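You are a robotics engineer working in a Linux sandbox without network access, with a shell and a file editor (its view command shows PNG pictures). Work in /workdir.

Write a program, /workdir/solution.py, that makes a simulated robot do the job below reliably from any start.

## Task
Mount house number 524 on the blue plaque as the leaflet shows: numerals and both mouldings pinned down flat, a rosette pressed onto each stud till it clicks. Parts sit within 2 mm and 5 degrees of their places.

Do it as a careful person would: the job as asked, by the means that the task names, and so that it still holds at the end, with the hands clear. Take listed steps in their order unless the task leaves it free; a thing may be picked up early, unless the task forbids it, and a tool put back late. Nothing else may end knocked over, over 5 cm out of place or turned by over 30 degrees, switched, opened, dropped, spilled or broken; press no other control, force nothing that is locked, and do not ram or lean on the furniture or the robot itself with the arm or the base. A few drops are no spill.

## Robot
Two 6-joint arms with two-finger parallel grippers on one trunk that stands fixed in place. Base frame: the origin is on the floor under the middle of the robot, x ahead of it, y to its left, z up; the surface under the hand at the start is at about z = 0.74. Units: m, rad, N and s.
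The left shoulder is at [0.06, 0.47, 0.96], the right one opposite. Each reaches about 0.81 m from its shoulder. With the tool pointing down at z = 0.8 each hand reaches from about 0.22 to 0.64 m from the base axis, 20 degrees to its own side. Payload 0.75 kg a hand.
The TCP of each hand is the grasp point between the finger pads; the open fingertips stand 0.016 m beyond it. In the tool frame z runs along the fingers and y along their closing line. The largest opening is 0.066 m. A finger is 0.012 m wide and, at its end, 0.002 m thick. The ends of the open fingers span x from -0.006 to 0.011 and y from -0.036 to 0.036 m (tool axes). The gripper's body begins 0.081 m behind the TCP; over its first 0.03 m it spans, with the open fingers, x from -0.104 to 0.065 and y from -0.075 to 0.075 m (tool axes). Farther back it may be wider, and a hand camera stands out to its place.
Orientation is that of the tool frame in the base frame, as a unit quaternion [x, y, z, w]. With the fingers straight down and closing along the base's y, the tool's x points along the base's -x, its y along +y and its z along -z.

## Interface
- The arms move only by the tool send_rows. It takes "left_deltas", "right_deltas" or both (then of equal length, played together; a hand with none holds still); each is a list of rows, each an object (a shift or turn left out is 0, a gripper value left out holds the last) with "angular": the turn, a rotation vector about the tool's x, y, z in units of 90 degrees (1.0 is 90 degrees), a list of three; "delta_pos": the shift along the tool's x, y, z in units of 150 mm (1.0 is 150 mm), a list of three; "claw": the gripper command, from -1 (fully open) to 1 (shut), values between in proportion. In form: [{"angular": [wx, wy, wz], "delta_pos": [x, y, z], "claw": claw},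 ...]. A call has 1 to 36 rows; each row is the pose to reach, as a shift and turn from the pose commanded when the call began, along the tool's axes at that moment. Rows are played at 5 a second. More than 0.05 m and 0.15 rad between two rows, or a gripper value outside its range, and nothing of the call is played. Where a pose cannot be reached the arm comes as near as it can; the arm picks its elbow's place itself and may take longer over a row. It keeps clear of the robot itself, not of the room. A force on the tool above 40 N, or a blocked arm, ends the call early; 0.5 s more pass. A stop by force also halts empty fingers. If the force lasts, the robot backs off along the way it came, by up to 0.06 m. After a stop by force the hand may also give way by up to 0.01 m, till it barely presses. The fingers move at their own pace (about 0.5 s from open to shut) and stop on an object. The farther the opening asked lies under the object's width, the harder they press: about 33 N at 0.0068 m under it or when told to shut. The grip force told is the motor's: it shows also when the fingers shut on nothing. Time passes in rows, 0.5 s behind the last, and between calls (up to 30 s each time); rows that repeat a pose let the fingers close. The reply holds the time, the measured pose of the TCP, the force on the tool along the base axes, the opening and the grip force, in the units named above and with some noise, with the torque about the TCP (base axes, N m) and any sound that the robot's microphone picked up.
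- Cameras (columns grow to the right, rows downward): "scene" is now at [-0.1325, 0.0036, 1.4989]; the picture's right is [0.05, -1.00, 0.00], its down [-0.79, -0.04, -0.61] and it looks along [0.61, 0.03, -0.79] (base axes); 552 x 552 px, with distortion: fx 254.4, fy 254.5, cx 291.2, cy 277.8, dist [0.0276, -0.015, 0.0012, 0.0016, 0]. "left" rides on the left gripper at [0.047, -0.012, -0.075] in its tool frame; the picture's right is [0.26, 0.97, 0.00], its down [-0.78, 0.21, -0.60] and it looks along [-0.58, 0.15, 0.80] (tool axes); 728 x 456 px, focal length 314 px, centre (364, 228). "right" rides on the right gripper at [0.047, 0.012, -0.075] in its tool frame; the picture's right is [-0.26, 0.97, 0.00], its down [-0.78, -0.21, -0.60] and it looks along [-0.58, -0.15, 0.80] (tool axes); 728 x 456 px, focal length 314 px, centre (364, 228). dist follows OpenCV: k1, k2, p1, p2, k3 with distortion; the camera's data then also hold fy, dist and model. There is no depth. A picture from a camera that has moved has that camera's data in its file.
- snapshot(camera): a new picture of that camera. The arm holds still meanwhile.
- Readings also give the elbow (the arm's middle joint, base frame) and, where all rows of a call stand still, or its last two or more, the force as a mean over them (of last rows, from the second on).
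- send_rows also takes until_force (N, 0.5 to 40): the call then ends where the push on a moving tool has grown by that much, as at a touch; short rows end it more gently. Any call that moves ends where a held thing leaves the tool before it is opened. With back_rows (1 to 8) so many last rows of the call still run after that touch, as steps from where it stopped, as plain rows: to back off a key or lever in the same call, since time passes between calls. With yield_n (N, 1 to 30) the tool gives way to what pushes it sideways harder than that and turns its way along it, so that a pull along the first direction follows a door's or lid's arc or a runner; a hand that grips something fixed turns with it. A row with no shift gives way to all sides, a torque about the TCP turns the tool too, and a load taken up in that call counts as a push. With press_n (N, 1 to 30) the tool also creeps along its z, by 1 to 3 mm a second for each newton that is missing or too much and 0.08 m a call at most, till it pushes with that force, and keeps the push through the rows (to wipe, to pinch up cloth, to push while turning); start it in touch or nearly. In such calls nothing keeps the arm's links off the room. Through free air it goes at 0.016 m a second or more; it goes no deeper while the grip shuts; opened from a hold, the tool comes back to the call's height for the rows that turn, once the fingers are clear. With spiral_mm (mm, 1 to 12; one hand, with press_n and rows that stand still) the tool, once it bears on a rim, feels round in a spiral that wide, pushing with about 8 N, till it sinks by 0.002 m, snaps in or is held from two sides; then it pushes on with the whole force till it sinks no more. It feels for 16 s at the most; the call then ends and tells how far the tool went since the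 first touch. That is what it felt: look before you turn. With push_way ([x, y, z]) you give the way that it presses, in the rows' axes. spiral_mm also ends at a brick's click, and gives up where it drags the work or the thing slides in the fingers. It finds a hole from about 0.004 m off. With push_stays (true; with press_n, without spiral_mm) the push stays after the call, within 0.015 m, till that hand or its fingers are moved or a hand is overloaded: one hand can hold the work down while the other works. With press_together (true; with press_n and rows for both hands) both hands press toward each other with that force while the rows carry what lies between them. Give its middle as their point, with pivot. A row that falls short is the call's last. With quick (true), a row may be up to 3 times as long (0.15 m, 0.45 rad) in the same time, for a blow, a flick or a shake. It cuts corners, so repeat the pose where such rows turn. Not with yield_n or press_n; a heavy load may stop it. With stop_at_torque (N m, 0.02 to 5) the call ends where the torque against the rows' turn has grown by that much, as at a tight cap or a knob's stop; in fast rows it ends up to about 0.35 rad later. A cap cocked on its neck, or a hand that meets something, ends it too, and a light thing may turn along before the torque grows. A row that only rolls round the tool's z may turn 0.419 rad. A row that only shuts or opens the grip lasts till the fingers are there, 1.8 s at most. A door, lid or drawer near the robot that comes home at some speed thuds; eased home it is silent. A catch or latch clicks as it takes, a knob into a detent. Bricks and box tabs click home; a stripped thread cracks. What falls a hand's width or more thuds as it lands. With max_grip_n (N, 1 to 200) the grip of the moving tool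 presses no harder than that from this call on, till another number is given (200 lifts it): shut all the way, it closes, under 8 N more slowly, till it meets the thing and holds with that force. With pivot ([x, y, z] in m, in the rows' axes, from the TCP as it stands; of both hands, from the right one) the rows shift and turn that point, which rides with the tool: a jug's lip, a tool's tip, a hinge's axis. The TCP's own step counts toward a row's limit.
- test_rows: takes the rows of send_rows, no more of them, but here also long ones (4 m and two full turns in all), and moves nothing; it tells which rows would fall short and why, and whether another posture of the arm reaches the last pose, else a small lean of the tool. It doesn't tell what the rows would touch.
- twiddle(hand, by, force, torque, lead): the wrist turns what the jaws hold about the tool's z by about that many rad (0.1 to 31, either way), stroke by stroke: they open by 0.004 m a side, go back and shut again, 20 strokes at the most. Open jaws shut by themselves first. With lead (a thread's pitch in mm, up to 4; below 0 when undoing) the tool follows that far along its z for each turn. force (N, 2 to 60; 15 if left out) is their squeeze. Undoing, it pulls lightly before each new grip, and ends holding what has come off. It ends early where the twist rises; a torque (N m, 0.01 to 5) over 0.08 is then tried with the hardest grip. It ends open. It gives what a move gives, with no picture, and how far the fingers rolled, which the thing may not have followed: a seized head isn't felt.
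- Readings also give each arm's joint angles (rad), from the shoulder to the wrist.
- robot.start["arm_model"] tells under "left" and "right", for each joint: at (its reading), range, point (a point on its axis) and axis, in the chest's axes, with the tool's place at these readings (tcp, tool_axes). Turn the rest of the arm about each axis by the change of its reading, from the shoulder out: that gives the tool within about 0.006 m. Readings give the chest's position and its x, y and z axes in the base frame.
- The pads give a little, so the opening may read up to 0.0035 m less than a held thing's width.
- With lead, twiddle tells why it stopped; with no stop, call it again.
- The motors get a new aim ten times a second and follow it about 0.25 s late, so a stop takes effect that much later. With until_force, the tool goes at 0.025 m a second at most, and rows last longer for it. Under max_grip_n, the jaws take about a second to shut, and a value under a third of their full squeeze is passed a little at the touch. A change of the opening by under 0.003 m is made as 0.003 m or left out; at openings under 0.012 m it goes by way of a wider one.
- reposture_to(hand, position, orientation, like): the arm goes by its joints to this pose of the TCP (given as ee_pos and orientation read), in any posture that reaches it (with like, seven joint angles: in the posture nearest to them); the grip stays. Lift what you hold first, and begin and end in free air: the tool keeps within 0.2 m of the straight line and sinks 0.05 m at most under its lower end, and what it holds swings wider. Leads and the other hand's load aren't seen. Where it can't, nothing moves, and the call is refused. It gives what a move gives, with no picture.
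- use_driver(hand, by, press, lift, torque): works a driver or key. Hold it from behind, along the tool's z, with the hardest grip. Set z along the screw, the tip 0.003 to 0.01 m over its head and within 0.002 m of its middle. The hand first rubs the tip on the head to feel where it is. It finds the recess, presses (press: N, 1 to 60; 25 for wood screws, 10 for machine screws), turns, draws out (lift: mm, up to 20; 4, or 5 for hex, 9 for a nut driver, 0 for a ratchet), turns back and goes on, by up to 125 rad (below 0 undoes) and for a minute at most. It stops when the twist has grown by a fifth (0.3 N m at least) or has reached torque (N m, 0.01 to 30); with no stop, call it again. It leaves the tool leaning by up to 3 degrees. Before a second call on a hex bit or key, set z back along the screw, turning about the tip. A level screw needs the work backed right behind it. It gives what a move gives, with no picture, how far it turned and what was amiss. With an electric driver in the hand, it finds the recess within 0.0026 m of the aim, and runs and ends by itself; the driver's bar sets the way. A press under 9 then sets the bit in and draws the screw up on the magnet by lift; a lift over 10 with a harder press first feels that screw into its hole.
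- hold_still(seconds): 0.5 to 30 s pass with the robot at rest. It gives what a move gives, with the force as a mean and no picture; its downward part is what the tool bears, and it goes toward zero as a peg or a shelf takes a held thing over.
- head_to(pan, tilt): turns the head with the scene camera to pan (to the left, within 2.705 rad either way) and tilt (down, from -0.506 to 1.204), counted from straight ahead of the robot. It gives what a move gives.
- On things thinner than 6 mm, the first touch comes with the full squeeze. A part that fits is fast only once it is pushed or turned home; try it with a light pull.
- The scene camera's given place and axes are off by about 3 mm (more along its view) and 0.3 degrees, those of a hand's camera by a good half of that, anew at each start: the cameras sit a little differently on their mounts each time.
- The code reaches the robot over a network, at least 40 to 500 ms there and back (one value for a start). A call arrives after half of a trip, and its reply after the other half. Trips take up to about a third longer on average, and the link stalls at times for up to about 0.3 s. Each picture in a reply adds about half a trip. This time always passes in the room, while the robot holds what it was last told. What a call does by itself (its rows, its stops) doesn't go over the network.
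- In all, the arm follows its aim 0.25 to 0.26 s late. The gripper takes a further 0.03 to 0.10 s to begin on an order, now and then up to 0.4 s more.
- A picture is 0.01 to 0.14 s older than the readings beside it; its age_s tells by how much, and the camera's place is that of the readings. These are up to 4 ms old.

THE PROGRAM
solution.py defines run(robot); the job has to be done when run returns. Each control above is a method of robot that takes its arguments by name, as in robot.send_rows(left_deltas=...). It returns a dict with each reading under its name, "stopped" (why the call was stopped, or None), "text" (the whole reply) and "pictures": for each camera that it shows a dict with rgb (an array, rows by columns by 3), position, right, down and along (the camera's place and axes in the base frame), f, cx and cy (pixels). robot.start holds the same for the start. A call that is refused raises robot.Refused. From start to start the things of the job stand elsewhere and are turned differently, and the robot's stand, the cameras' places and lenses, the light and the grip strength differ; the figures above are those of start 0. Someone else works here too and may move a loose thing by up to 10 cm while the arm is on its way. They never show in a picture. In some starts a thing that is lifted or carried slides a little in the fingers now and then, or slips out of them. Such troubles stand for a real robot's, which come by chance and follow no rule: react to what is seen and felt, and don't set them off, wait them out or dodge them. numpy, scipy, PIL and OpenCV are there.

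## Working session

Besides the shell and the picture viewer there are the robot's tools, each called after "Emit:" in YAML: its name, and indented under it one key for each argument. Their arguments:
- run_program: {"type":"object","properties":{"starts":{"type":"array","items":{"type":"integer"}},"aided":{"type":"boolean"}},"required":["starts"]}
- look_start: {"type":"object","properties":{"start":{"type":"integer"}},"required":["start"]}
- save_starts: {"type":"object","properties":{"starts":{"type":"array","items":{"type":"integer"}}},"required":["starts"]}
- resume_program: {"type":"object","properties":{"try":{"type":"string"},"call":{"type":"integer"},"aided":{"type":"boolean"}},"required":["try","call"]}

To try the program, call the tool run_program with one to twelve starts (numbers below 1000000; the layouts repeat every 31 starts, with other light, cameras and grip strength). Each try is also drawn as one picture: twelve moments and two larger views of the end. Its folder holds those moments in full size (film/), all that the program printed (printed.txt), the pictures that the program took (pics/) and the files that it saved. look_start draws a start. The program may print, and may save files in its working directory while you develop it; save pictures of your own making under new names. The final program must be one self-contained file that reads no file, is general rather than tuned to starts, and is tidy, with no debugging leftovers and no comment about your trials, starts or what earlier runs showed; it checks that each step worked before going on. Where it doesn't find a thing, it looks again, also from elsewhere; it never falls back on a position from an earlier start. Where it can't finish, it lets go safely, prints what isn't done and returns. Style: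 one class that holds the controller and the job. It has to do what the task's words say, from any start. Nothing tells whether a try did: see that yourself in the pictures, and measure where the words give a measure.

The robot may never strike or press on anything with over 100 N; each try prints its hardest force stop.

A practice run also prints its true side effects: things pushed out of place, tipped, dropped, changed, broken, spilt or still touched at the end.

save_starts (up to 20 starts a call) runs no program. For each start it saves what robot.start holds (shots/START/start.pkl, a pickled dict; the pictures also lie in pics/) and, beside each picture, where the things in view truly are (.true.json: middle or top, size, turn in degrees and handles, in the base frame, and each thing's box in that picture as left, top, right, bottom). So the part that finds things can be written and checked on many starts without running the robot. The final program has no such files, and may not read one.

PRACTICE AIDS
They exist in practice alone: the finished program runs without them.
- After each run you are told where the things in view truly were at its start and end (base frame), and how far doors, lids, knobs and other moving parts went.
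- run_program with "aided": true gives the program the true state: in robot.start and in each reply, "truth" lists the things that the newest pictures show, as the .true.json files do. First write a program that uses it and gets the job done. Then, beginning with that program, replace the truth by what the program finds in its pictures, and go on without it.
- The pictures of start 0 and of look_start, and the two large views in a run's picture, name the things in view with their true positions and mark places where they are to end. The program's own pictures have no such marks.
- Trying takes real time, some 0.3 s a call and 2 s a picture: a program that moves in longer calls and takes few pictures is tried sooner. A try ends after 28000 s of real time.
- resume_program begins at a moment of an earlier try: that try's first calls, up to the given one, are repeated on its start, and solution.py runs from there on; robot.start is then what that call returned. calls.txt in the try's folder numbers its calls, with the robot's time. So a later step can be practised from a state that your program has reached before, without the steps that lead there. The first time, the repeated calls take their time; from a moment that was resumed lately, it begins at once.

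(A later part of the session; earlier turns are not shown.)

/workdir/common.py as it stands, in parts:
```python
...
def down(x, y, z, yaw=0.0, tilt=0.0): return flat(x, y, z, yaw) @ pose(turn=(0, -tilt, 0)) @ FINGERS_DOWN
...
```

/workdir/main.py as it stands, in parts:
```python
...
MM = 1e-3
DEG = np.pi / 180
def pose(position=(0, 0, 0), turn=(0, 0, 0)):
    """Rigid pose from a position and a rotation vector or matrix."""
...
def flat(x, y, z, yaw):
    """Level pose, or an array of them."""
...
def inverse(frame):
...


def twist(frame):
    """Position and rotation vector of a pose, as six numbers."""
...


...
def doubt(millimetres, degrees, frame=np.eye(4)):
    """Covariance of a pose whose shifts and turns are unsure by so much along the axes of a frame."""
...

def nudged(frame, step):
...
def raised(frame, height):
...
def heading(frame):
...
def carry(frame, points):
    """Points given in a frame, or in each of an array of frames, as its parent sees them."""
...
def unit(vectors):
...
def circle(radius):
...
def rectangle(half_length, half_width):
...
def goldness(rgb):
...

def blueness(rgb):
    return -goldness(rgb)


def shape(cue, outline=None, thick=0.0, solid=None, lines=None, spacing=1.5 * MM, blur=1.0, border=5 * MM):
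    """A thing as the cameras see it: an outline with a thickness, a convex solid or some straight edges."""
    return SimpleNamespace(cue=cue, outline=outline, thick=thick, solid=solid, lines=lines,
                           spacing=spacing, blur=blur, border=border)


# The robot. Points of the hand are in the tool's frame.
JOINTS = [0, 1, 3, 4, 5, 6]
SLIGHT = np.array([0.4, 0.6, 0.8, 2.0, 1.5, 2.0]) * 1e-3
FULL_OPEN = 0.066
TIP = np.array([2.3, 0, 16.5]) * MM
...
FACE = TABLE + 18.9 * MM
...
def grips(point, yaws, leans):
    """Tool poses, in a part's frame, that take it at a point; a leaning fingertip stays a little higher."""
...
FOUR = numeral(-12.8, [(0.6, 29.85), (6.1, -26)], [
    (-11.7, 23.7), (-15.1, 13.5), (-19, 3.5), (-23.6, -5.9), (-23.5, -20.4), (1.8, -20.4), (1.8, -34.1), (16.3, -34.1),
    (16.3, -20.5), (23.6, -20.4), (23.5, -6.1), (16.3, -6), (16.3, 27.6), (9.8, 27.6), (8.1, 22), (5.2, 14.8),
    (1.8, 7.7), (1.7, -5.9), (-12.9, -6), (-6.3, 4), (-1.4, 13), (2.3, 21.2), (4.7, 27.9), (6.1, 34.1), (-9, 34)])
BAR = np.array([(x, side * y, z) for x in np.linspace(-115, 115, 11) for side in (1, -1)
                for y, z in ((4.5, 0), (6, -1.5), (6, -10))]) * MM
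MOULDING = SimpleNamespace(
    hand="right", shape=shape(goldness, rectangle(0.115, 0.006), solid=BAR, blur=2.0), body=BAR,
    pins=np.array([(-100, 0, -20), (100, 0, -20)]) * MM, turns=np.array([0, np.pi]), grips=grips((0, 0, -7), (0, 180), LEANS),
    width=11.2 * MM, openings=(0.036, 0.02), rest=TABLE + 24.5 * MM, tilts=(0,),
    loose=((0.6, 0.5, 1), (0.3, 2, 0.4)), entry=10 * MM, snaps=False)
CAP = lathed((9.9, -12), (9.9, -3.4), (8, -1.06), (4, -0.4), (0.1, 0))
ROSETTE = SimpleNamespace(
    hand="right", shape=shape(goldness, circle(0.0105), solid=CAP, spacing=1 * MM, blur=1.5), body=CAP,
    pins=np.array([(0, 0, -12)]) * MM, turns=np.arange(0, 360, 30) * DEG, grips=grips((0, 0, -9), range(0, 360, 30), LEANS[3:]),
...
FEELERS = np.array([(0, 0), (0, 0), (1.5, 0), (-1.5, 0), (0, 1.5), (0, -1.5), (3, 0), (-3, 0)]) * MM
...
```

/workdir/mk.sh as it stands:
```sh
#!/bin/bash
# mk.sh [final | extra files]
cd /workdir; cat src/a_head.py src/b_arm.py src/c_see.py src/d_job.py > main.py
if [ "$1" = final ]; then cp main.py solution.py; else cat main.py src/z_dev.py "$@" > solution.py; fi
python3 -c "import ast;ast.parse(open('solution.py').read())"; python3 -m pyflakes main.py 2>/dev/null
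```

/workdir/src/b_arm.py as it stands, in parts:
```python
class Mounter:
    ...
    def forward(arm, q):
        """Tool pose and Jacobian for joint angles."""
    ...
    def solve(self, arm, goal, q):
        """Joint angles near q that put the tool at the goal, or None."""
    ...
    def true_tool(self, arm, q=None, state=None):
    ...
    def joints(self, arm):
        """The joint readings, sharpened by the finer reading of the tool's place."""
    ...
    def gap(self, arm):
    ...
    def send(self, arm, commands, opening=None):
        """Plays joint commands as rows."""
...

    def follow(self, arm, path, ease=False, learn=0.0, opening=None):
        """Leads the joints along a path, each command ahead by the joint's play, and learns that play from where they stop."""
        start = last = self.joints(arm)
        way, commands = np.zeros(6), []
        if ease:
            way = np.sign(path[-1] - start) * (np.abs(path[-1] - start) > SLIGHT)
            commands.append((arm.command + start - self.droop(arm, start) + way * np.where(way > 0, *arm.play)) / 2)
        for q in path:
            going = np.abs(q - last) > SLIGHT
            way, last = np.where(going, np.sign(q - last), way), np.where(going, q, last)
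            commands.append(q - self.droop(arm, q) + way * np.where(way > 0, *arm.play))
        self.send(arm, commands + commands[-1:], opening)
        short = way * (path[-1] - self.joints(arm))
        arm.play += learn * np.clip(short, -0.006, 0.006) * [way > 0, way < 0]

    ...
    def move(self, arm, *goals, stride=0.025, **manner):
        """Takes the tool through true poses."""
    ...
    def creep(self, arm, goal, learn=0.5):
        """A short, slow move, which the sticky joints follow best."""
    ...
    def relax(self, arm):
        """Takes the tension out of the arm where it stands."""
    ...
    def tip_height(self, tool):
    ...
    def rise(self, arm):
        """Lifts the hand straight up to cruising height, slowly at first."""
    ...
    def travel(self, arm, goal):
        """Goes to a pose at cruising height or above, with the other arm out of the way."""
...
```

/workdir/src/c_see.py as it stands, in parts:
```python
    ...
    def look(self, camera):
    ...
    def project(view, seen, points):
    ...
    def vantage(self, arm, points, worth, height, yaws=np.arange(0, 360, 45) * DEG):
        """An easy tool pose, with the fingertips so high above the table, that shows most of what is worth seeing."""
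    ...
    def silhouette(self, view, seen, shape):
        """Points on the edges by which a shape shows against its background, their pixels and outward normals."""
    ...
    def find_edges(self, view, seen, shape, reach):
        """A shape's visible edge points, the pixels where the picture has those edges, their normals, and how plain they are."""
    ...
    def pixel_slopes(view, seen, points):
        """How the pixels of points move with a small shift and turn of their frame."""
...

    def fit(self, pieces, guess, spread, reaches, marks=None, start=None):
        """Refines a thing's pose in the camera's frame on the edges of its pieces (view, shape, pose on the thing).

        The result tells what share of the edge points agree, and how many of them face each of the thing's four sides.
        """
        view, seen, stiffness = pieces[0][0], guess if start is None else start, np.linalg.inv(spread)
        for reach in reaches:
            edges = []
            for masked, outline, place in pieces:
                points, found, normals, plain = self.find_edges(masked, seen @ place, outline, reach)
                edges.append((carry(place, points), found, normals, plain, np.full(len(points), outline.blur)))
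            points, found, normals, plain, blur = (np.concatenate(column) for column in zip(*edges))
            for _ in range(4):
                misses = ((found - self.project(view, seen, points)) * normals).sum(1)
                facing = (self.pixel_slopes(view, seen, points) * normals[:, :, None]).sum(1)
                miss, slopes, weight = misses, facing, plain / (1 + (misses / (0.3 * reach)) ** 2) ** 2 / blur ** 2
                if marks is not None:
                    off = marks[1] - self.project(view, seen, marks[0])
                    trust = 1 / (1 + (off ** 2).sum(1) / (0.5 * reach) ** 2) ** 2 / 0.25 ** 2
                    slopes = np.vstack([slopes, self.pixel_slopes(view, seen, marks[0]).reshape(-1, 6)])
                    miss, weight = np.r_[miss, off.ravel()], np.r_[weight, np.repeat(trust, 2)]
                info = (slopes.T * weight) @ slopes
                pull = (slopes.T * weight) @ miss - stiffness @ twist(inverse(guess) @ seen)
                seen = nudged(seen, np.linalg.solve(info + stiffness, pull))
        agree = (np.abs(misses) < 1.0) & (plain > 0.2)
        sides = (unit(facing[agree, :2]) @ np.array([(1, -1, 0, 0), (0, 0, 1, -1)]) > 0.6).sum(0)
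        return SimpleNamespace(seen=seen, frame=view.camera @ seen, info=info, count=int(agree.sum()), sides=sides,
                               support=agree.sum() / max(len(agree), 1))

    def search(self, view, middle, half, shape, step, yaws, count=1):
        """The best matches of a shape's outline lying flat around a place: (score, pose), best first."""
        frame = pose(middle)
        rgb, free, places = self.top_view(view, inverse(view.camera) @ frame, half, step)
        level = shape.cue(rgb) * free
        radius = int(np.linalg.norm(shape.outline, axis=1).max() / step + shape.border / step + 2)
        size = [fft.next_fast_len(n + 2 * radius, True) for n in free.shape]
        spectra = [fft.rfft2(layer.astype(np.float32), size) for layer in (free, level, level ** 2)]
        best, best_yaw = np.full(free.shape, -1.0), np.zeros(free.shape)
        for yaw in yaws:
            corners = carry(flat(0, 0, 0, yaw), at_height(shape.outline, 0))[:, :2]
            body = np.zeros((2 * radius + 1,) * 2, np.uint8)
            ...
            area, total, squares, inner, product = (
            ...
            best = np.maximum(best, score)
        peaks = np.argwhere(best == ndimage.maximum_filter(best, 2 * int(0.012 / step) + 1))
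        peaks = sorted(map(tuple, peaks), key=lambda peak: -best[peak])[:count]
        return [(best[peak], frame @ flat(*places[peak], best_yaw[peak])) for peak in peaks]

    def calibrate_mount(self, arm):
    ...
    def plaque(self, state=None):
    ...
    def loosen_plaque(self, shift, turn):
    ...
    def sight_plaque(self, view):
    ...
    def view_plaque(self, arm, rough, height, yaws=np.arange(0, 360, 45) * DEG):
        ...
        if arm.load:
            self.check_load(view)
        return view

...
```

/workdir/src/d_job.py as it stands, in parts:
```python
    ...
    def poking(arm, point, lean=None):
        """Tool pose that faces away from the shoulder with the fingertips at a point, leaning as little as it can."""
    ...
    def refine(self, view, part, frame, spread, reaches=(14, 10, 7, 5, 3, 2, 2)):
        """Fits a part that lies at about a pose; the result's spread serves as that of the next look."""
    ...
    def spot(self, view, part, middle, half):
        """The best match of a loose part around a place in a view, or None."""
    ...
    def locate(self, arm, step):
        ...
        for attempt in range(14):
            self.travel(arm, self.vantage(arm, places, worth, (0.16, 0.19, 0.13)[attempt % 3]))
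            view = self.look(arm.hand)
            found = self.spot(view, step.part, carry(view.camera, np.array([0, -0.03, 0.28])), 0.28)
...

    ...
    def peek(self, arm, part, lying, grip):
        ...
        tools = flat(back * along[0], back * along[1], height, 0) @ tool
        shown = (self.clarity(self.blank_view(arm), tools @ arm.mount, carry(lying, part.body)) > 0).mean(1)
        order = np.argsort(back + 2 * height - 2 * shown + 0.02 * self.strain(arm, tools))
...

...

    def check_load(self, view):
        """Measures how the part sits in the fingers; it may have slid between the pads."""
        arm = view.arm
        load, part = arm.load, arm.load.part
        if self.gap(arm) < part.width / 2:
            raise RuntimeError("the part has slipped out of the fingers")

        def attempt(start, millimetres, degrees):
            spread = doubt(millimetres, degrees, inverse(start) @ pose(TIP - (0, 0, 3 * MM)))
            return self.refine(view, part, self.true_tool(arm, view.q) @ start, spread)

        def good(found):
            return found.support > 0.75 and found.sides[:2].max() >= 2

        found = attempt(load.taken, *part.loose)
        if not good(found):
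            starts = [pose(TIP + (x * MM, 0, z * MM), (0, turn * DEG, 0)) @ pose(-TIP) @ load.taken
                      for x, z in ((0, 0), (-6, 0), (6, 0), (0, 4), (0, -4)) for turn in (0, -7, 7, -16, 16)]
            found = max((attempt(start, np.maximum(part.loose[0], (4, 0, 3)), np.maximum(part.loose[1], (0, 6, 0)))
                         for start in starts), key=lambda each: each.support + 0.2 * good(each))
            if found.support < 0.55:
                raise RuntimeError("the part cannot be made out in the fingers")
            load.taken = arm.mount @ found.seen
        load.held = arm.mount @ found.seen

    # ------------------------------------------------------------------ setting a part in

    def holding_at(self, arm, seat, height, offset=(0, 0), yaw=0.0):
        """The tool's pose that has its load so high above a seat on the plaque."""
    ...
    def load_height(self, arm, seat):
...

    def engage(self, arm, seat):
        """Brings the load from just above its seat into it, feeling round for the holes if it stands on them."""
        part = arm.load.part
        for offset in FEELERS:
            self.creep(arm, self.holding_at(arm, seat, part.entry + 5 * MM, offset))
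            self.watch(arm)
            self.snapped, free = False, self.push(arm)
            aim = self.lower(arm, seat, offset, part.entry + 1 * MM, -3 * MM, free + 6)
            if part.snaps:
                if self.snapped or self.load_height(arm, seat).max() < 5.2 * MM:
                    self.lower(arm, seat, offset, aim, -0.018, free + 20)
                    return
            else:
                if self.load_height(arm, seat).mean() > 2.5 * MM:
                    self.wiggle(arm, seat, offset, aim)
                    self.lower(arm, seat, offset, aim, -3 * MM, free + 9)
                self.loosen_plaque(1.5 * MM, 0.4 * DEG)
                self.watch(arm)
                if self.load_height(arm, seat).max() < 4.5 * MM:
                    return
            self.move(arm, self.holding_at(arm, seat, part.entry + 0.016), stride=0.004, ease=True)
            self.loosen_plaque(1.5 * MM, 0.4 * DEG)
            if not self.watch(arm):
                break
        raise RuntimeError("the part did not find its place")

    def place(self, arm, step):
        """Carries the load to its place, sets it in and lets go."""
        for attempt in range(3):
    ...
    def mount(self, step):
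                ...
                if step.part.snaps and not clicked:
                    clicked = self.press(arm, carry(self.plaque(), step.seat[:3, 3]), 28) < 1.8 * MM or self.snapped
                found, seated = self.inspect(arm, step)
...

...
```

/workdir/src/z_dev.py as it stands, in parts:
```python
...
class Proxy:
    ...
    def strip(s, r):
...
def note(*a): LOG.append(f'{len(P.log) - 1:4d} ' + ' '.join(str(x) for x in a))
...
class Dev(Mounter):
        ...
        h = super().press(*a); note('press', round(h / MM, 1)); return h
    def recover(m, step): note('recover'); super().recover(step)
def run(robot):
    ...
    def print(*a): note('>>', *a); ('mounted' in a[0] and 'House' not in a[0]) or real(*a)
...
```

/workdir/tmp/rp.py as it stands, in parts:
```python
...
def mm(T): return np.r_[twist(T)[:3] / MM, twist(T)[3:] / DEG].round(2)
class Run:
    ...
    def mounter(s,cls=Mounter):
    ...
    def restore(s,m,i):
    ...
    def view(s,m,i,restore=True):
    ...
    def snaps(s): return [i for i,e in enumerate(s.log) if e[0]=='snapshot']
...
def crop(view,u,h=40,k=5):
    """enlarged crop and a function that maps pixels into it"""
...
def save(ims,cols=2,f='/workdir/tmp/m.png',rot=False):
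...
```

View /workdir/tmp/m.png

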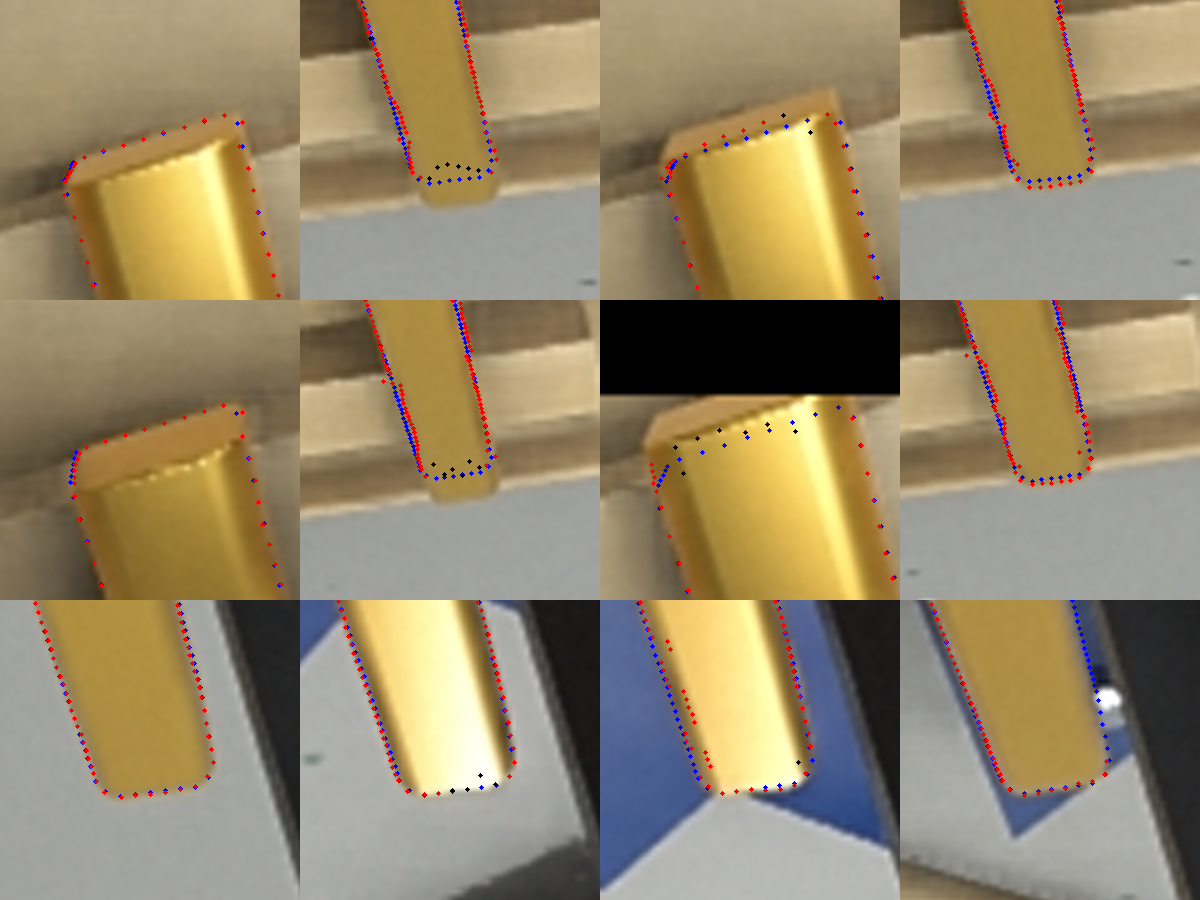

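```bash
cd /workdir/tmp; python3 - <<'EOF'
import json
d=json.load(open('/workdir/shots/10/pics/000_scene.true.json'))
for t in (d if isinstance(d,list) else d.get('things',d)): print(t)
EOF
cat > t2.py <<'EOF'
from rp import *
from scipy.optimize import least_squares
r=Run(22); m=r.mounter()
def bar(w,cy,cz,t,L=115):
    return np.array([(x,s*y,z) for x in np.linspace(-L,L,11) for s in (1,-1) for y,z in ((w-cy,0),(w-.3*cy,-.3*cz),(w,-cz),(w,-t))])*MM
views=[(119,(552.8,-286.1)),(136,(555,-285)),(136,(551,-229.8)),(330,(551,-230)),(334,(551,-230)),(337,(551,-230)),(344,(551,-229.2)),(314,(549,-229)),(119,(549,-230))]
for w in (6,5.8,5.6):
  sh=shape(goldness,rectangle(.115,.006),solid=bar(w,1.5,1.5,10),blur=2.0); part=SimpleNamespace(shape=sh)
  print(w)
  for i,g in views:
    v=r.view(m,i); best=None
    for z in (761,764,767):
      for dx in (-3,0,3):
        f=m.refine(v,part,flat((g[0]+dx)*MM,g[1]*MM,z*MM,5.1*DEG),doubt((4,4,4),(.3,.3,2)),(8,6,4,3,2,2))
        k=min(f.sides[:2].min(),5)*.1+f.support
        if best is None or k>best[0]: best=(k,f)
    f=best[1]; print(i,mm(f.frame),f.sides,round(f.support,2))
EOF
python3 t2.py
```

```text
{'name': 'blue house plaque', 'centre': [0.458, 0.094, 0.752], 'size': [0.38, 0.154, 0.024], 'yaw': 143.0, 'tilt': 0, 'foot_top_z': [0.74, 0.764], 'box': [220, 191, 316, 275]}
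{'name': 'numeral five', 'centre': [0.602, 0.338, 0.755], 'size': [0.047, 0.068, 0.02], 'yaw': -90.0, 'tilt': 0, 'foot_top_z': [0.745, 0.765], 'box': [206, 191, 220, 207]}
{'name': 'numeral two', 'centre': [0.492, 0.374, 0.755], 'size': [0.047, 0.068, 0.02], 'yaw': -90.0, 'tilt': 0, 'foot_top_z': [0.745, 0.765], 'box': [189, 212, 206, 229]}
{'name': 'numeral four', 'centre': [0.602, 0.494, 0.755], 'size': [0.047, 0.068, 0.02], 'yaw': -90.0, 'tilt': 0, 'foot_top_z': [0.745, 0.765], 'box': [166, 190, 180, 206]}
{'name': 'gold moulding', 'centre': [0.55, -0.232, 0.755], 'size': [0.23, 0.012, 0.02], 'yaw': 5.0, 'tilt': 0, 'foot_top_z': [0.745, 0.765], 'box': [354, 189, 369, 238]}
{'name': 'gold moulding', 'centre': [0.555, -0.287, 0.755], 'size': [0.23, 0.012, 0.02], 'yaw': 5.0, 'tilt': 0, 'foot_top_z': [0.745, 0.765], 'box': [368, 189, 384, 237]}
{'name': 'gold rosette', 'centre': [0.475, -0.369, 0.75], 'size': [0.02, 0.02, 0.012], 'yaw': 95.0, 'tilt': 0, 'foot_top_z': [0.744, 0.756], 'box': [397, 229, 404, 234]}
{'name': 'gold rosette', 'centre': [0.532, -0.364, 0.75], 'size': [0.02, 0.02, 0.012], 'yaw': 95.0, 'tilt': 0, 'foot_top_z': [0.744, 0.756], 'box': [393, 216, 399, 222]}
{'name': 'gold rosette', 'centre': [0.59, -0.359, 0.75], 'size': [0.02, 0.02, 0.012], 'yaw': 95.0, 'tilt': 0, 'foot_top_z': [0.744, 0.756], 'box': [389, 205, 396, 210]}
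{'name': 'gold rosette', 'centre': [0.648, -0.354, 0.75], 'size': [0.02, 0.02, 0.012], 'yaw': 95.0, 'tilt': 0, 'foot_top_z': [0.744, 0.756], 'box': [386, 194, 392, 199]}
{'name': 'trim tray', 'centre': [0.556, -0.302, 0.747], 'size': [0.23, 0.28, 0.015], 'yaw': -85.0, 'tilt': 0, 'foot_top_z': [0.74, 0.754], 'box': [343, 187, 419, 246]}
{'name': 'orange t-shirt', 'centre': [0.497, -0.54, 0.775], 'corners': [[0.389, -0.472, 0.744], [0.469, -0.64, 0.746], [0.6, -0.603, 0.747], [0.536, -0.455, 0.75]], 'top_z': 0.867, 'own_corners': [[0.417, -0.535, 0.742], [0.492, -0.517, 0.741], [0.514, -0.638, 0.741], [0.436, -0.467, 0.743]], 'lies_open': 0.17, 'neck': [0.589, -0.592, 0.742], 'box': [420, 194, 478, 254]}
{'name': 'numeral three', 'centre': [0.492, 0.458, 0.755], 'size': [0.047, 0.068, 0.02], 'yaw': -90.0, 'tilt': 0, 'foot_top_z': [0.745, 0.765], 'box': [167, 212, 184, 228]}
{'name': 'numeral tray', 'centre': [0.547, 0.416, 0.747], 'size': [0.23, 0.24, 0.015], 'yaw': -90.0, 'tilt': 0, 'foot_top_z': [0.74, 0.754], 'box': [152, 188, 224, 238]}
6
119 [ 552.56 -285.35  762.89   -0.05   -0.02    5.11] [  7  11 154 129] 0.9
136 [ 555.03 -284.88  762.37   -0.06   -0.03    5.07] [  2   9 160 154] 0.94
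136 [ 548.6  -229.27  762.25    0.03   -0.06    5.09] [  1  14 101 123] 0.95
330 [ 550.76 -230.04  759.47   -0.03    0.04    5.01] [  1   8 147 150] 0.91
334 [ 554.14 -229.8   759.18   -0.04   -0.03    4.99] [  8   4 157 109] 0.82
337 [ 550.6  -230.02  759.23   -0.01    0.05    4.99] [  1   8 137 156] 0.9
344 [ 550.4  -229.15  759.45   -0.01    0.05    5.23] [  1   8 138 155] 0.9
314 [ 551.   -228.39  761.92   -0.03    0.01    5.17] [  1   0 117 123] 0.98
119 [ 553.39 -229.75  765.45    0.02   -0.03    5.17] [  8   6 153 131] 0.87
5.8
119 [ 552.56 -285.14  763.94   -0.03   -0.03    5.1 ] [  8  11 158 138] 0.93
136 [ 553.3  -284.9   764.15    0.      0.      5.1 ] [  8  14 159 157] 0.98
136 [ 548.37 -230.08  764.34   -0.01    0.01    5.12] [  8  14 103 127] 0.99
330 [ 549.7  -229.65  763.96   -0.04   -0.02    5.01] [  8   8 152 148] 0.93
334 [ 548.83 -229.68  763.41   -0.03   -0.03    5.01] [  6  12 157 115] 0.86
337 [ 549.47 -229.64  763.83   -0.03    0.02    4.97] [  8   8 145 156] 0.94
344 [ 549.34 -228.81  763.88   -0.03   -0.      5.22] [  8   8 144 155] 0.93
314 [ 545.31 -229.4   767.52   -0.07    0.      5.19] [  1   0 115 120] 0.98
119 [ 552.01 -229.88  767.16   -0.04    0.01    5.17] [  8   2 148 132] 0.86
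5.6
119 [ 552.58 -285.13  763.97    0.01   -0.02    5.09] [  7  12 161 144] 0.97
136 [ 552.77 -284.62  767.84    0.01    0.04    5.1 ] [  0  13 152 152] 0.93
136 [ 548.12 -231.09  766.91   -0.03    0.02    5.12] [  0  13 101 121] 0.94
330 [ 549.45 -229.59  764.85    0.03    0.12    5.05] [  7   7 140 160] 0.93
334 [ 548.73 -229.52  764.56   -0.01   -0.01    5.07] [  7  10 156 127] 0.9
337 [ 549.3  -229.6   764.4     0.03    0.12    5.05] [  7   7 128 160] 0.9
344 [ 549.1  -228.78  764.66    0.04    0.11    5.28] [  7   7 129 158] 0.89
314 [ 546.03 -229.78  772.36   -0.09   -0.01    5.24] [  0   0 113 118] 0.97
119 [ 548.41 -230.26  770.66   -0.07    0.02    5.16] [  7   0 147 132] 0.89
```

```bash
cd /workdir/tmp; cat > t1.py <<'EOF'
from rp import *
r=Run(22); m=r.mounter()
ims=[]
for i in (299,301,303,305,81,314):
    v=r.view(m,i); part=MOULDING if i>100 else FOUR
    radius = np.linalg.norm(part.shape.outline, axis=1).max()
    yaws = np.arange(0, 2 * np.pi / len(part.turns), 4 * MM / radius)
    mid=carry(v.camera, np.array([0, -0.03, 0.28]))
    t=time.time(); c=m.search(v,(*mid[:2],part.rest-.004*(i>100)),(.28,.28),part.shape,2*MM,yaws,6)
    print(i,round(time.time()-t,1),[(round(s,2),*mm(f)[[0,1,5]].round()) for s,f in c[:4]])
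    ims.append(v.rgb)
save(ims,2)
EOF
python3 t1.py
```

```text
299 0.4 [(0.62, 532.0, -201.0, 6.0), (0.61, 582.0, -197.0, 4.0), (0.61, 490.0, -205.0, 6.0), (0.61, 510.0, -203.0, 6.0)]
301 0.4 [(0.59, 528.0, -202.0, 6.0), (0.58, 552.0, -236.0, 6.0), (0.57, 684.0, -296.0, 96.0), (0.56, 566.0, -198.0, 6.0)]
303 0.4 [(0.63, 425.0, -17.0, 149.0), (0.61, 531.0, -199.0, 6.0), (0.59, 565.0, -197.0, 6.0), (0.54, 551.0, -237.0, 6.0)]
305 0.4 [(0.68, 532.0, -205.0, 6.0), (0.67, 552.0, -239.0, 4.0), (0.58, 688.0, -321.0, 96.0), (0.58, 690.0, -341.0, 96.0)]
81 0.2 [(0.5, 428.0, 128.0, 121.0), (0.48, 328.0, 108.0, -111.0), (0.46, 610.0, 420.0, 85.0), (0.43, 470.0, 452.0, -111.0)]
314 0.4 [(0.8, 548.0, -229.0, 6.0), (0.77, 510.0, -233.0, 6.0), (0.76, 574.0, -227.0, 4.0), (0.73, 620.0, -223.0, 4.0)]
```

View /workdir/tmp/m.png

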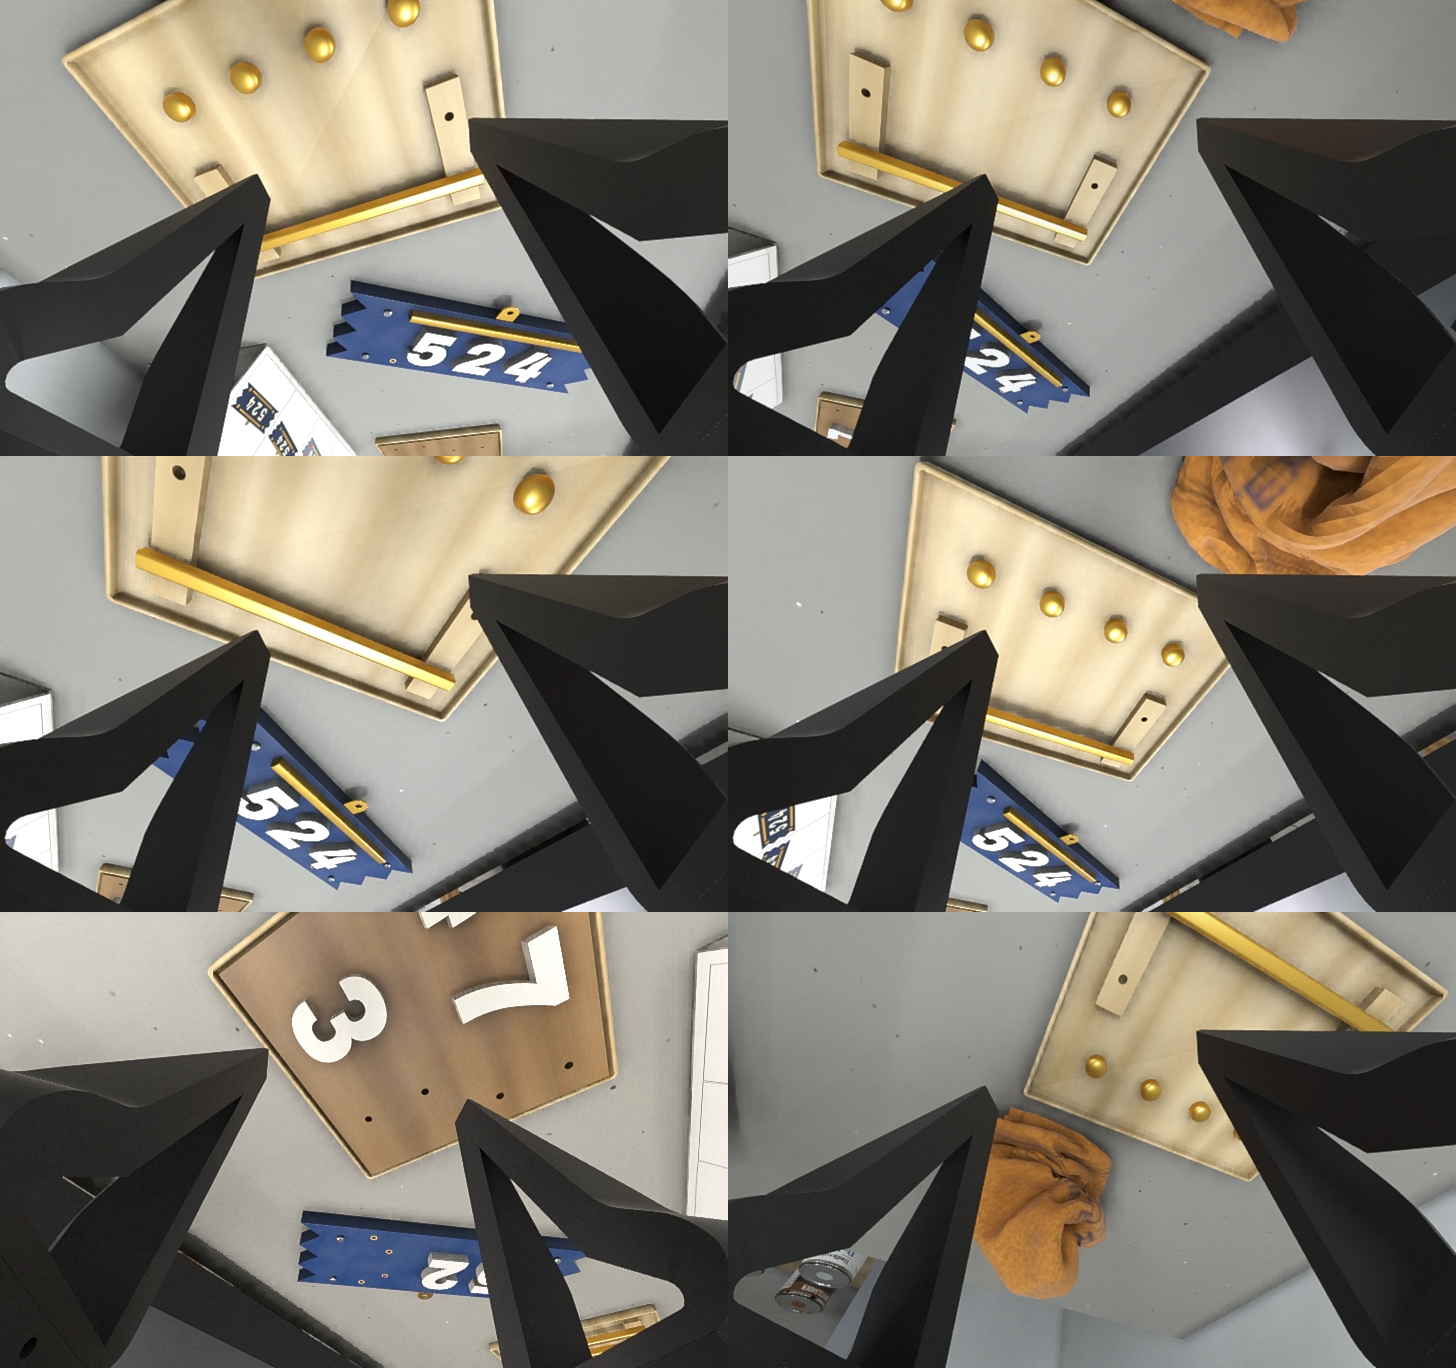

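```bash
cd /workdir; python3 - <<'EOF'
import re
def sub(f,a,b,n=1):
    s=open(f).read(); assert s.count(a)>=1,(f,a); assert n==0 or s.count(a)==n,(f,a,s.count(a)); open(f,'w').write(s.replace(a,b))
open('tmp/ed.py','w').write('''def sub(f,a,b,n=1):
    f='/workdir/src/'+{'a':'a_head','b':'b_arm','c':'c_see','d':'d_job','z':'z_dev'}[f]+'.py'
    s=open(f).read(); assert s.count(a)>=1,(f,a); assert n==0 or s.count(a)==n,(f,a,s.count(a)); open(f,'w').write(s.replace(a,b))
def func(f,name,new):
    """replace a method (or add new text in its place)"""
    import re
    f='/workdir/src/'+{'a':'a_head','b':'b_arm','c':'c_see','d':'d_job','z':'z_dev'}[f]+'.py'
    s=open(f).read(); m=re.search(r'(    @staticmethod\\n)?    def '+name+r'\\(.*?(?=\\n    (def |@|# ---)|\\n\\ndef |\\Z)',s,re.S); assert m,name
    open(f,'w').write(s[:m.start()]+(new.strip('\\n')+'\\n' if new.strip() else '')+s[m.end()+(0 if new.strip() else 1):])
''')
EOF
cd tmp; cat > e1.py <<'EOF'
from ed import *
sub('a','''def blueness(rgb):
    return -goldness(rgb)
''','''def blueness(rgb):
    return -goldness(rgb)


def lustre(rgb):
    """Goldness that does not fade in a highlight."""
    return goldness(rgb) + 0.5 * np.clip((rgb[..., 0] - 235) / 18, 0, 1)


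def deep_gold(rgb):
    """Goldness that is blind to wood against the table."""
    return np.clip(goldness(rgb), 0.6, 1.1)
''')
sub('a','''blur=1.0, border=5 * MM):
    """A thing as the cameras see it: an outline with a thickness, a convex solid or some straight edges."""
    return SimpleNamespace(cue=cue, outline''','''blur=1.0, border=5 * MM, colour=None):
    """A thing as the cameras see it: an outline with a thickness, a convex solid or some straight edges.

    The cue falls across its edges; it is searched for by its colour.
    """
    return SimpleNamespace(cue=cue, colour=colour or cue, outline''')
sub('c','level = shape.cue(rgb) * free','level = shape.colour(rgb) * free')
sub('a','((4.5, 0), (6, -1.5), (6, -10))','((4.3, 0), (5.35, -0.45), (5.8, -1.5), (5.8, -10))')
sub('a','shape(goldness, rectangle(0.115, 0.006), solid=BAR, blur=2.0), body=BAR,','shape(lustre, rectangle(0.115, 0.006), solid=BAR, blur=2.0, border=8 * MM, colour=deep_gold), body=BAR,')
sub('a','shape(goldness, circle(0.0105), solid=CAP, spacing=1 * MM, blur=1.5)','shape(goldness, circle(0.0105), solid=CAP, spacing=1 * MM, blur=1.5, colour=deep_gold)')
sub('a','SLIGHT =','STIFFNESS = np.array([45, 160, 170, 115, 115, 115])\nSLIGHT =')
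func('c','fit','''
    def fit(self, pieces, guess, spread, reaches, marks=None, start=None):
        """Refines a thing's pose in the camera's frame on the edges of its pieces (view, shape, pose on the thing).

        A seventh unknown lets all edges swell a little, as light and blur make them do. The result tells what share
        of the edge points agree, and how many of them face each of the thing's four sides.
        """
        view, seen, swell = pieces[0][0], guess if start is None else start, 0.0
        stiffness = np.pad(np.linalg.inv(spread), (0, 1))
        for reach in reaches:
            edges = []
            for masked, outline, place in pieces:
                points, found, normals, plain = self.find_edges(masked, seen @ place, outline, reach)
                edges.append((carry(place, points), found, normals, plain, np.full(len(points), outline.blur)))
            points, found, normals, plain, blur = (np.concatenate(column) for column in zip(*edges))
            for _ in range(4):
                misses = ((found - self.project(view, seen, points)) * normals).sum(1) - swell
                facing = (self.pixel_slopes(view, seen, points) * normals[:, :, None]).sum(1)
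                miss, slopes = np.r_[misses, -swell], np.c_[np.pad(facing, ((0, 1), (0, 0))), np.ones(len(misses) + 1)]
                weight = np.r_[plain / (1 + (misses / (0.3 * reach)) ** 2) ** 2 / blur ** 2, 1 / 0.25 ** 2]
                if marks is not None:
                    off = marks[1] - self.project(view, seen, marks[0])
                    trust = 1 / (1 + (off ** 2).sum(1) / (0.5 * reach) ** 2) ** 2 / 0.25 ** 2
                    slopes = np.vstack([slopes, np.pad(self.pixel_slopes(view, seen, marks[0]).reshape(-1, 6), ((0, 0), (0, 1)))])
                    miss, weight = np.r_[miss, off.ravel()], np.r_[weight, np.repeat(trust, 2)]
                info = (slopes.T * weight) @ slopes
                pull = (slopes.T * weight) @ miss - stiffness[:, :6] @ twist(inverse(guess) @ seen)
                step = np.linalg.solve(info + stiffness, pull)
                seen, swell = nudged(seen, step[:6]), swell + step[6]
        agree = (np.abs(misses) < 1.0) & (plain > 0.2)
        sides = (unit(facing[agree, :2]) @ np.array([(1, -1, 0, 0), (0, 0, 1, -1)]) > 0.6).sum(0)
        return SimpleNamespace(seen=seen, frame=view.camera @ seen, count=int(agree.sum()), sides=sides,
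                               support=agree.sum() / max(len(agree), 1),
                               info=info[:6, :6] - np.outer(info[6, :6], info[6, :6]) / info[6, 6])
''')
sub('c','''        peaks = np.argwhere(best == ndimage.maximum_filter(best, 2 * int(0.012 / step) + 1))
        peaks = sorted(map(tuple, peaks), key=lambda peak: -best[peak])[:count]
        return [(best[peak], frame @ flat(*places[peak], best_yaw[peak])) for peak in peaks]
''','''        matches = []
        for _ in range(count):
            peak = np.unravel_index(best.argmax(), best.shape)
            match = flat(*places[peak], best_yaw[peak])
            matches.append((best[peak], frame @ match))
            best[np.all(np.abs(carry(inverse(match), places)[..., :2]) < np.abs(shape.outline).max(0) * 0.6 + 8 * MM, axis=2)] = -1
        return matches
''')
sub('b','''    def follow(self, arm, path, ease=False, learn=0.0, opening=None):
        """Leads the joints along a path, each command ahead by the joint's play, and learns that play from where they stop."""
''','''    def follow(self, arm, path, ease=False, learn=0.0, opening=None, force=0.0):
        """Leads the joints along a path, each command ahead by the joint's play, and learns that play from where they stop.

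        With a force, the soft joints are also strained so that the tool bears straight down.
        """
''')
sub('b','''        self.send(arm, commands + commands[-1:], opening)
''','''        strain = force * self.forward(arm, start)[1][2] / STIFFNESS
        if force:
            commands.insert(0, (arm.command + commands[0] + strain) / 2)
        self.send(arm, np.array(commands + commands[-1:]) - strain, opening)
''')
sub('d','''            self.travel(arm, self.vantage(arm, places, worth, (0.16, 0.19, 0.13)[attempt % 3]))
''','''            yaws = np.array([-25, 0, 25] if attempt < 3 else range(0, 360, 45)) * DEG
            self.travel(arm, self.vantage(arm, places, worth, (0.16, 0.19, 0.13)[attempt % 3], yaws))
''')
sub('d','carry(lying, part.body)) > 0).mean(1)','carry(lying, 1.15 * part.body)) > 0).mean(1)')
func('d','lower','''
    def lower(self, arm, seat, offset, *aims):
        """Lowers the load to one height over its seat after the other, till it stands on something; returns its height."""
        for aim in aims:
            self.creep(arm, self.holding_at(arm, seat, aim, offset), learn=0)
            height = self.load_height(arm, seat).mean()
            if height > aim + 3 * MM:
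                break
        return height

    def bear_down(self, arm):
        """Pushes straight down, harder and harder, till something snaps."""
        for force in (12, 18, 23, 28):
            if not self.snapped:
                self.follow(arm, [self.joints(arm)], force=force)
''')
func('d','wiggle','''
    def wiggle(self, arm, seat, offset, height):
        """Turns and shifts a part that stands on its pins to and fro under a light push, so that they find their holes."""
        pins = arm.load.part.pins
        line = (pins[1] - pins[0])[:2]
        phases = np.linspace(0, 1, 25)[1:]
        self.move(arm, *[self.holding_at(arm, seat, height, offset + 2 * MM * np.sin(2 * np.pi * phase) * unit(line),
                                         5 * MM / np.linalg.norm(line) * np.sin(6 * np.pi * phase)) for phase in phases], force=5)

    def measure_standing(self, view):
        """Only one end of a held moulding shows. Standing on both pins it is level, which tells how far it has slid."""
        load = view.arm.load
        frame = self.true_tool(view.arm, view.q) @ load.held
        level = flat(*frame[:2, 3], FACE - load.part.pins[0, 2], heading(frame))
        found = self.refine(view, load.part, level, doubt((8, 0.5, 0.2), (0.3, 0.05, 0.4)))
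        if found.support > 0.6 and found.sides[:2].max() >= 2:
            load.taken = load.held = view.arm.mount @ found.seen
''')
func('d','watch','''
    def watch(self, arm, seat=None):
        """Measures the load in the fingers and the plaque under it; tells whether the plaque was seen."""
        view = self.look(arm.hand)
        self.check_load(view)
        seen = self.sight_plaque(view)
        if seen and seat is not None and arm.load.part is MOULDING and self.load_height(arm, seat).mean() > 6.5 * MM:
            self.measure_standing(view)
        return seen
''')
func('d','engage','''
    def engage(self, arm, seat):
        """Brings the load from just above its seat into it, feeling round for the holes if it stands on them."""
        part = arm.load.part
        for offset in FEELERS:
            self.creep(arm, self.holding_at(arm, seat, part.entry + 5 * MM, offset))
            self.watch(arm)
            self.snapped = False
            if part.snaps:
                self.lower(arm, seat, offset, 4.5 * MM, 1 * MM)
                if self.snapped or self.load_height(arm, seat).max() < 5.2 * MM:
                    self.bear_down(arm)
                    return
            else:
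                height = self.lower(arm, seat, offset, 8.5 * MM, 4 * MM, -2 * MM)
                if height > 2.5 * MM:
                    self.wiggle(arm, seat, offset, height)
                    self.lower(arm, seat, offset, 4 * MM, -2 * MM)
                self.loosen_plaque(1.5 * MM, 0.4 * DEG)
                self.watch(arm, seat)
                if self.load_height(arm, seat).max() < 4.5 * MM:
                    return
            self.move(arm, self.holding_at(arm, seat, part.entry + 0.016), stride=0.004, ease=True)
            self.loosen_plaque(1.5 * MM, 0.4 * DEG)
            if not self.watch(arm):
                break
        raise RuntimeError("the part did not find its place")
''')
func('d','press','''
    def press(self, arm, point):
        """Presses on a point with the shut fingertips till something snaps; returns their height above the point."""
        self.travel(arm, self.poking(arm, point + (0, 0, 0.04)))
        self.sight_plaque(self.look(arm.hand))
        self.move(arm, self.poking(arm, point + (0, 0, 0.012)), stride=0.004, ease=True, learn=0.5, opening=0)
        self.snapped = False
        self.creep(arm, self.poking(arm, point), learn=0)
        self.bear_down(arm)
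        self.relax(arm)
        height = self.tip_height(self.true_tool(arm)) - point[2]
        self.loosen_plaque(2 * MM, 0.5 * DEG)
        self.rise(arm)
        return height
''')
sub('d','step.seat[:3, 3]), 28)','step.seat[:3, 3]))')
func('d','check_load','''
    def check_load(self, view):
        """Measures how the part sits in the fingers; it may have slid between the pads."""
        arm = view.arm
        load, part = arm.load, arm.load.part
        if self.gap(arm) < part.width / 2:
            raise RuntimeError("the part has slipped out of the fingers")

        def attempt(start, millimetres, degrees):
            spread = doubt(millimetres, degrees, inverse(start) @ pose(TIP - (0, 0, 3 * MM)))
            return self.refine(view, part, self.true_tool(arm, view.q) @ start, spread)

        def merit(found):
            return found.support + 0.15 * (found.sides[:2].max() >= 2)

        found = attempt(load.taken, *part.loose)
        if merit(found) < 0.95:
            starts = [pose(TIP + (x * MM, 0, z * MM), (0, turn * DEG, 0)) @ pose(-TIP) @ load.taken
                      for x, z in ((0, 0), (-6, 0), (6, 0), (0, 4), (0, -4)) for turn in (0, -7, 7, -16, 16)]
            slid = max((attempt(start, *part.loose) for start in starts), key=merit)
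            if merit(slid) > merit(found) + 0.1:
                found, load.taken = slid, arm.mount @ slid.seen
            if found.support < 0.5:
                raise RuntimeError("the part cannot be made out in the fingers")
        load.held = arm.mount @ found.seen
''')
sub('z',"    def recover(m","""    def follow(m, arm, path, **k):
        super().follow(arm, path, **k)
        if k.get('force', 0) > 6: note('    bear', k['force'], 'F', m.now[arm.hand + '_contact_force'], 'at', mm(inverse(m.plaque() @ m.steps[m.cur].seat) @ m.true_tool(arm) @ (arm.load.held if arm.load else pose(TIP)))[:3])
    def measure_standing(m, v):
        super().measure_standing(v); note('  standing', f'sup {m.lastfit.support:.2f} {m.lastfit.sides}', mm(pose(-TIP) @ v.arm.load.held @ m.g @ pose(TIP)))
    def recover(m""")
EOF
python3 e1.py; cd ..; ./mk.sh; cd tmp; cat > t1.py <<'EOF'
from rp import *
r=Run(22); m=r.mounter()
for i in (119,136,299,301,303,305,307,309,312,314,330,334,337,348,351,362):
    v=r.view(m,i); part=MOULDING
    mid=carry(v.camera, np.array([0, -0.03, 0.28]))
    t=time.time(); f=m.spot(v,part,mid,.28)
    print(i,round(time.time()-t,1),f and (mm(f.frame),f.sides,round(f.support,2)))
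r.restore(m,143); a=m.arms['right']; L=a.load
for i in (143,146,149,155,157,159,165):
    v=r.view(m,i); a.load=L; t=time.time(); m.check_load(v); print(i,round(time.time()-t,1),mm(pose(-TIP)@L.held@MOULDING.grips[3]@pose(TIP)))
    if i in (155,165): m.sight_plaque(v); m.measure_standing(v); print('  st',mm(pose(-TIP)@L.held@MOULDING.grips[3]@pose(TIP)))
EOF
python3 t1.py
```

```text
119 0.5 (array([ 552.46, -285.04,  764.5 ,   -0.03,   -0.01,    5.09]), array([  8,  12, 161, 138]), 0.95)
136 0.5 (array([ 554.75, -284.78,  763.99,    0.01,    0.15,    5.09]), array([  8,  11, 158, 158]), 0.97)
299 0.4 (array([ 616.48, -221.79,  759.72,    0.02,   -0.03,    5.42]), array([ 0,  0, 83, 88]), 0.87)
301 0.4 (array([ 549.93, -229.86,  764.03,   -0.  ,    0.03,    5.25]), array([ 15,  14,  61, 122]), 0.79)
303 0.4 (array([ 550.02, -229.45,  762.44,    0.09,    0.07,    5.26]), array([  7,   7, 150, 165]), 0.94)
305 0.5 None
307 0.5 (array([ 549.45, -229.81,  764.02,   -0.03,    0.03,    5.16]), array([  9,  13,  65, 162]), 0.72)
309 0.4 None
312 0.5 None
314 0.5 (array([ 545.23, -229.4 ,  767.58,   -0.06,    0.03,    5.18]), array([  1,   0, 114, 121]), 0.98)
330 0.5 (array([ 549.55, -229.62,  764.38,   -0.04,    0.02,    5.02]), array([  8,   8, 145, 157]), 0.94)
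334 0.5 (array([ 548.83, -229.51,  764.65,   -0.05,   -0.07,    5.04]), array([  8,  14, 157, 118]), 0.88)
337 0.5 (array([ 549.37, -229.63,  764.09,   -0.02,    0.06,    4.98]), array([  8,   8, 140, 157]), 0.93)
348 0.5 (array([ 548.92, -229.16,  765.12,   -0.05,   -0.04,    5.04]), array([  7,  14, 156, 125]), 0.9)
351 0.5 (array([ 550.46, -229.53,  763.52,   -0.03,    0.11,    5.01]), array([  8,   9, 136, 159]), 0.92)
362 0.5 (array([ 548.73, -229.59,  764.99,   -0.05,   -0.05,    4.98]), array([  8,  14, 156, 123]), 0.89)
143 0.0 [-0.62 -0.15 -2.1  -0.02 -0.34  0.12]
146 0.0 [-0.64 -0.27 -1.91  0.   -0.57 -0.  ]
149 0.4 [-0.67 -0.32 -1.92  0.02 -0.5   0.02]
155 0.0 [-0.61 -0.43 -1.68  0.02  0.72 -0.31]
  st [ 3.54  0.3  -4.48 -0.95  1.03 -0.26]
157 0.0 [ 3.53  0.38 -4.78 -0.97  1.23 -0.17]
159 0.0 [ 3.53  0.39 -4.81 -0.97  1.25 -0.19]
165 0.0 [ 3.54  0.35 -4.72 -0.98  2.36  0.2 ]
  st [ 3.08  0.32 -4.59 -1.21  2.46  0.34]
```

```bash
cd /workdir/tmp; cat > e1.py <<'EOF'
from ed import *
sub('d','''        level = flat(*frame[:2, 3], FACE - load.part.pins[0, 2], heading(frame))
''','''        level = raised(frame @ pose(turn=(0, frame[2, 0], 0)), FACE - load.part.pins[0, 2] - frame[2, 3])
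''')
EOF
python3 e1.py; ../mk.sh; cat > t1.py <<'EOF'
from rp import *
r=Run(22); m=r.mounter()
ims=[]
def ends(v,seen,h=30,k=5):
    for e in (-1,1):
        u=m.project(v,seen,np.array([e*.115,0,-.004]))
        im,f=crop(v,u,h,k)
        P,found,n,pl=m.find_edges(v,seen,MOULDING.shape,3)
        P2,px,n2=m.silhouette(v,seen,MOULDING.shape)
        for a in f(px): cv2.circle(im,tuple(a.astype(int)),2,(0,0,255),-1)
        for a,p in zip(f(found),pl): cv2.circle(im,tuple(a.astype(int)),2,(255,0,0) if p>.2 else (0,0,0),-1)
        ims.append(im)
for i in (136,330,351,303):
    v=r.view(m,i); f=m.spot(v,MOULDING,carry(v.camera, np.array([0, -0.03, 0.28])),.28); print(mm(f.frame),f.sides); ends(v,f.seen)
save(ims,4)
EOF
python3 t1.py
```

```text
[ 554.75 -284.78  763.99    0.01    0.15    5.09] [  8  11 158 158]
[ 549.55 -229.62  764.38   -0.04    0.02    5.02] [  8   8 145 157]
[ 550.46 -229.53  763.52   -0.03    0.11    5.01] [  8   9 136 159]
[ 550.02 -229.45  762.44    0.09    0.07    5.26] [  7   7 150 165]
```

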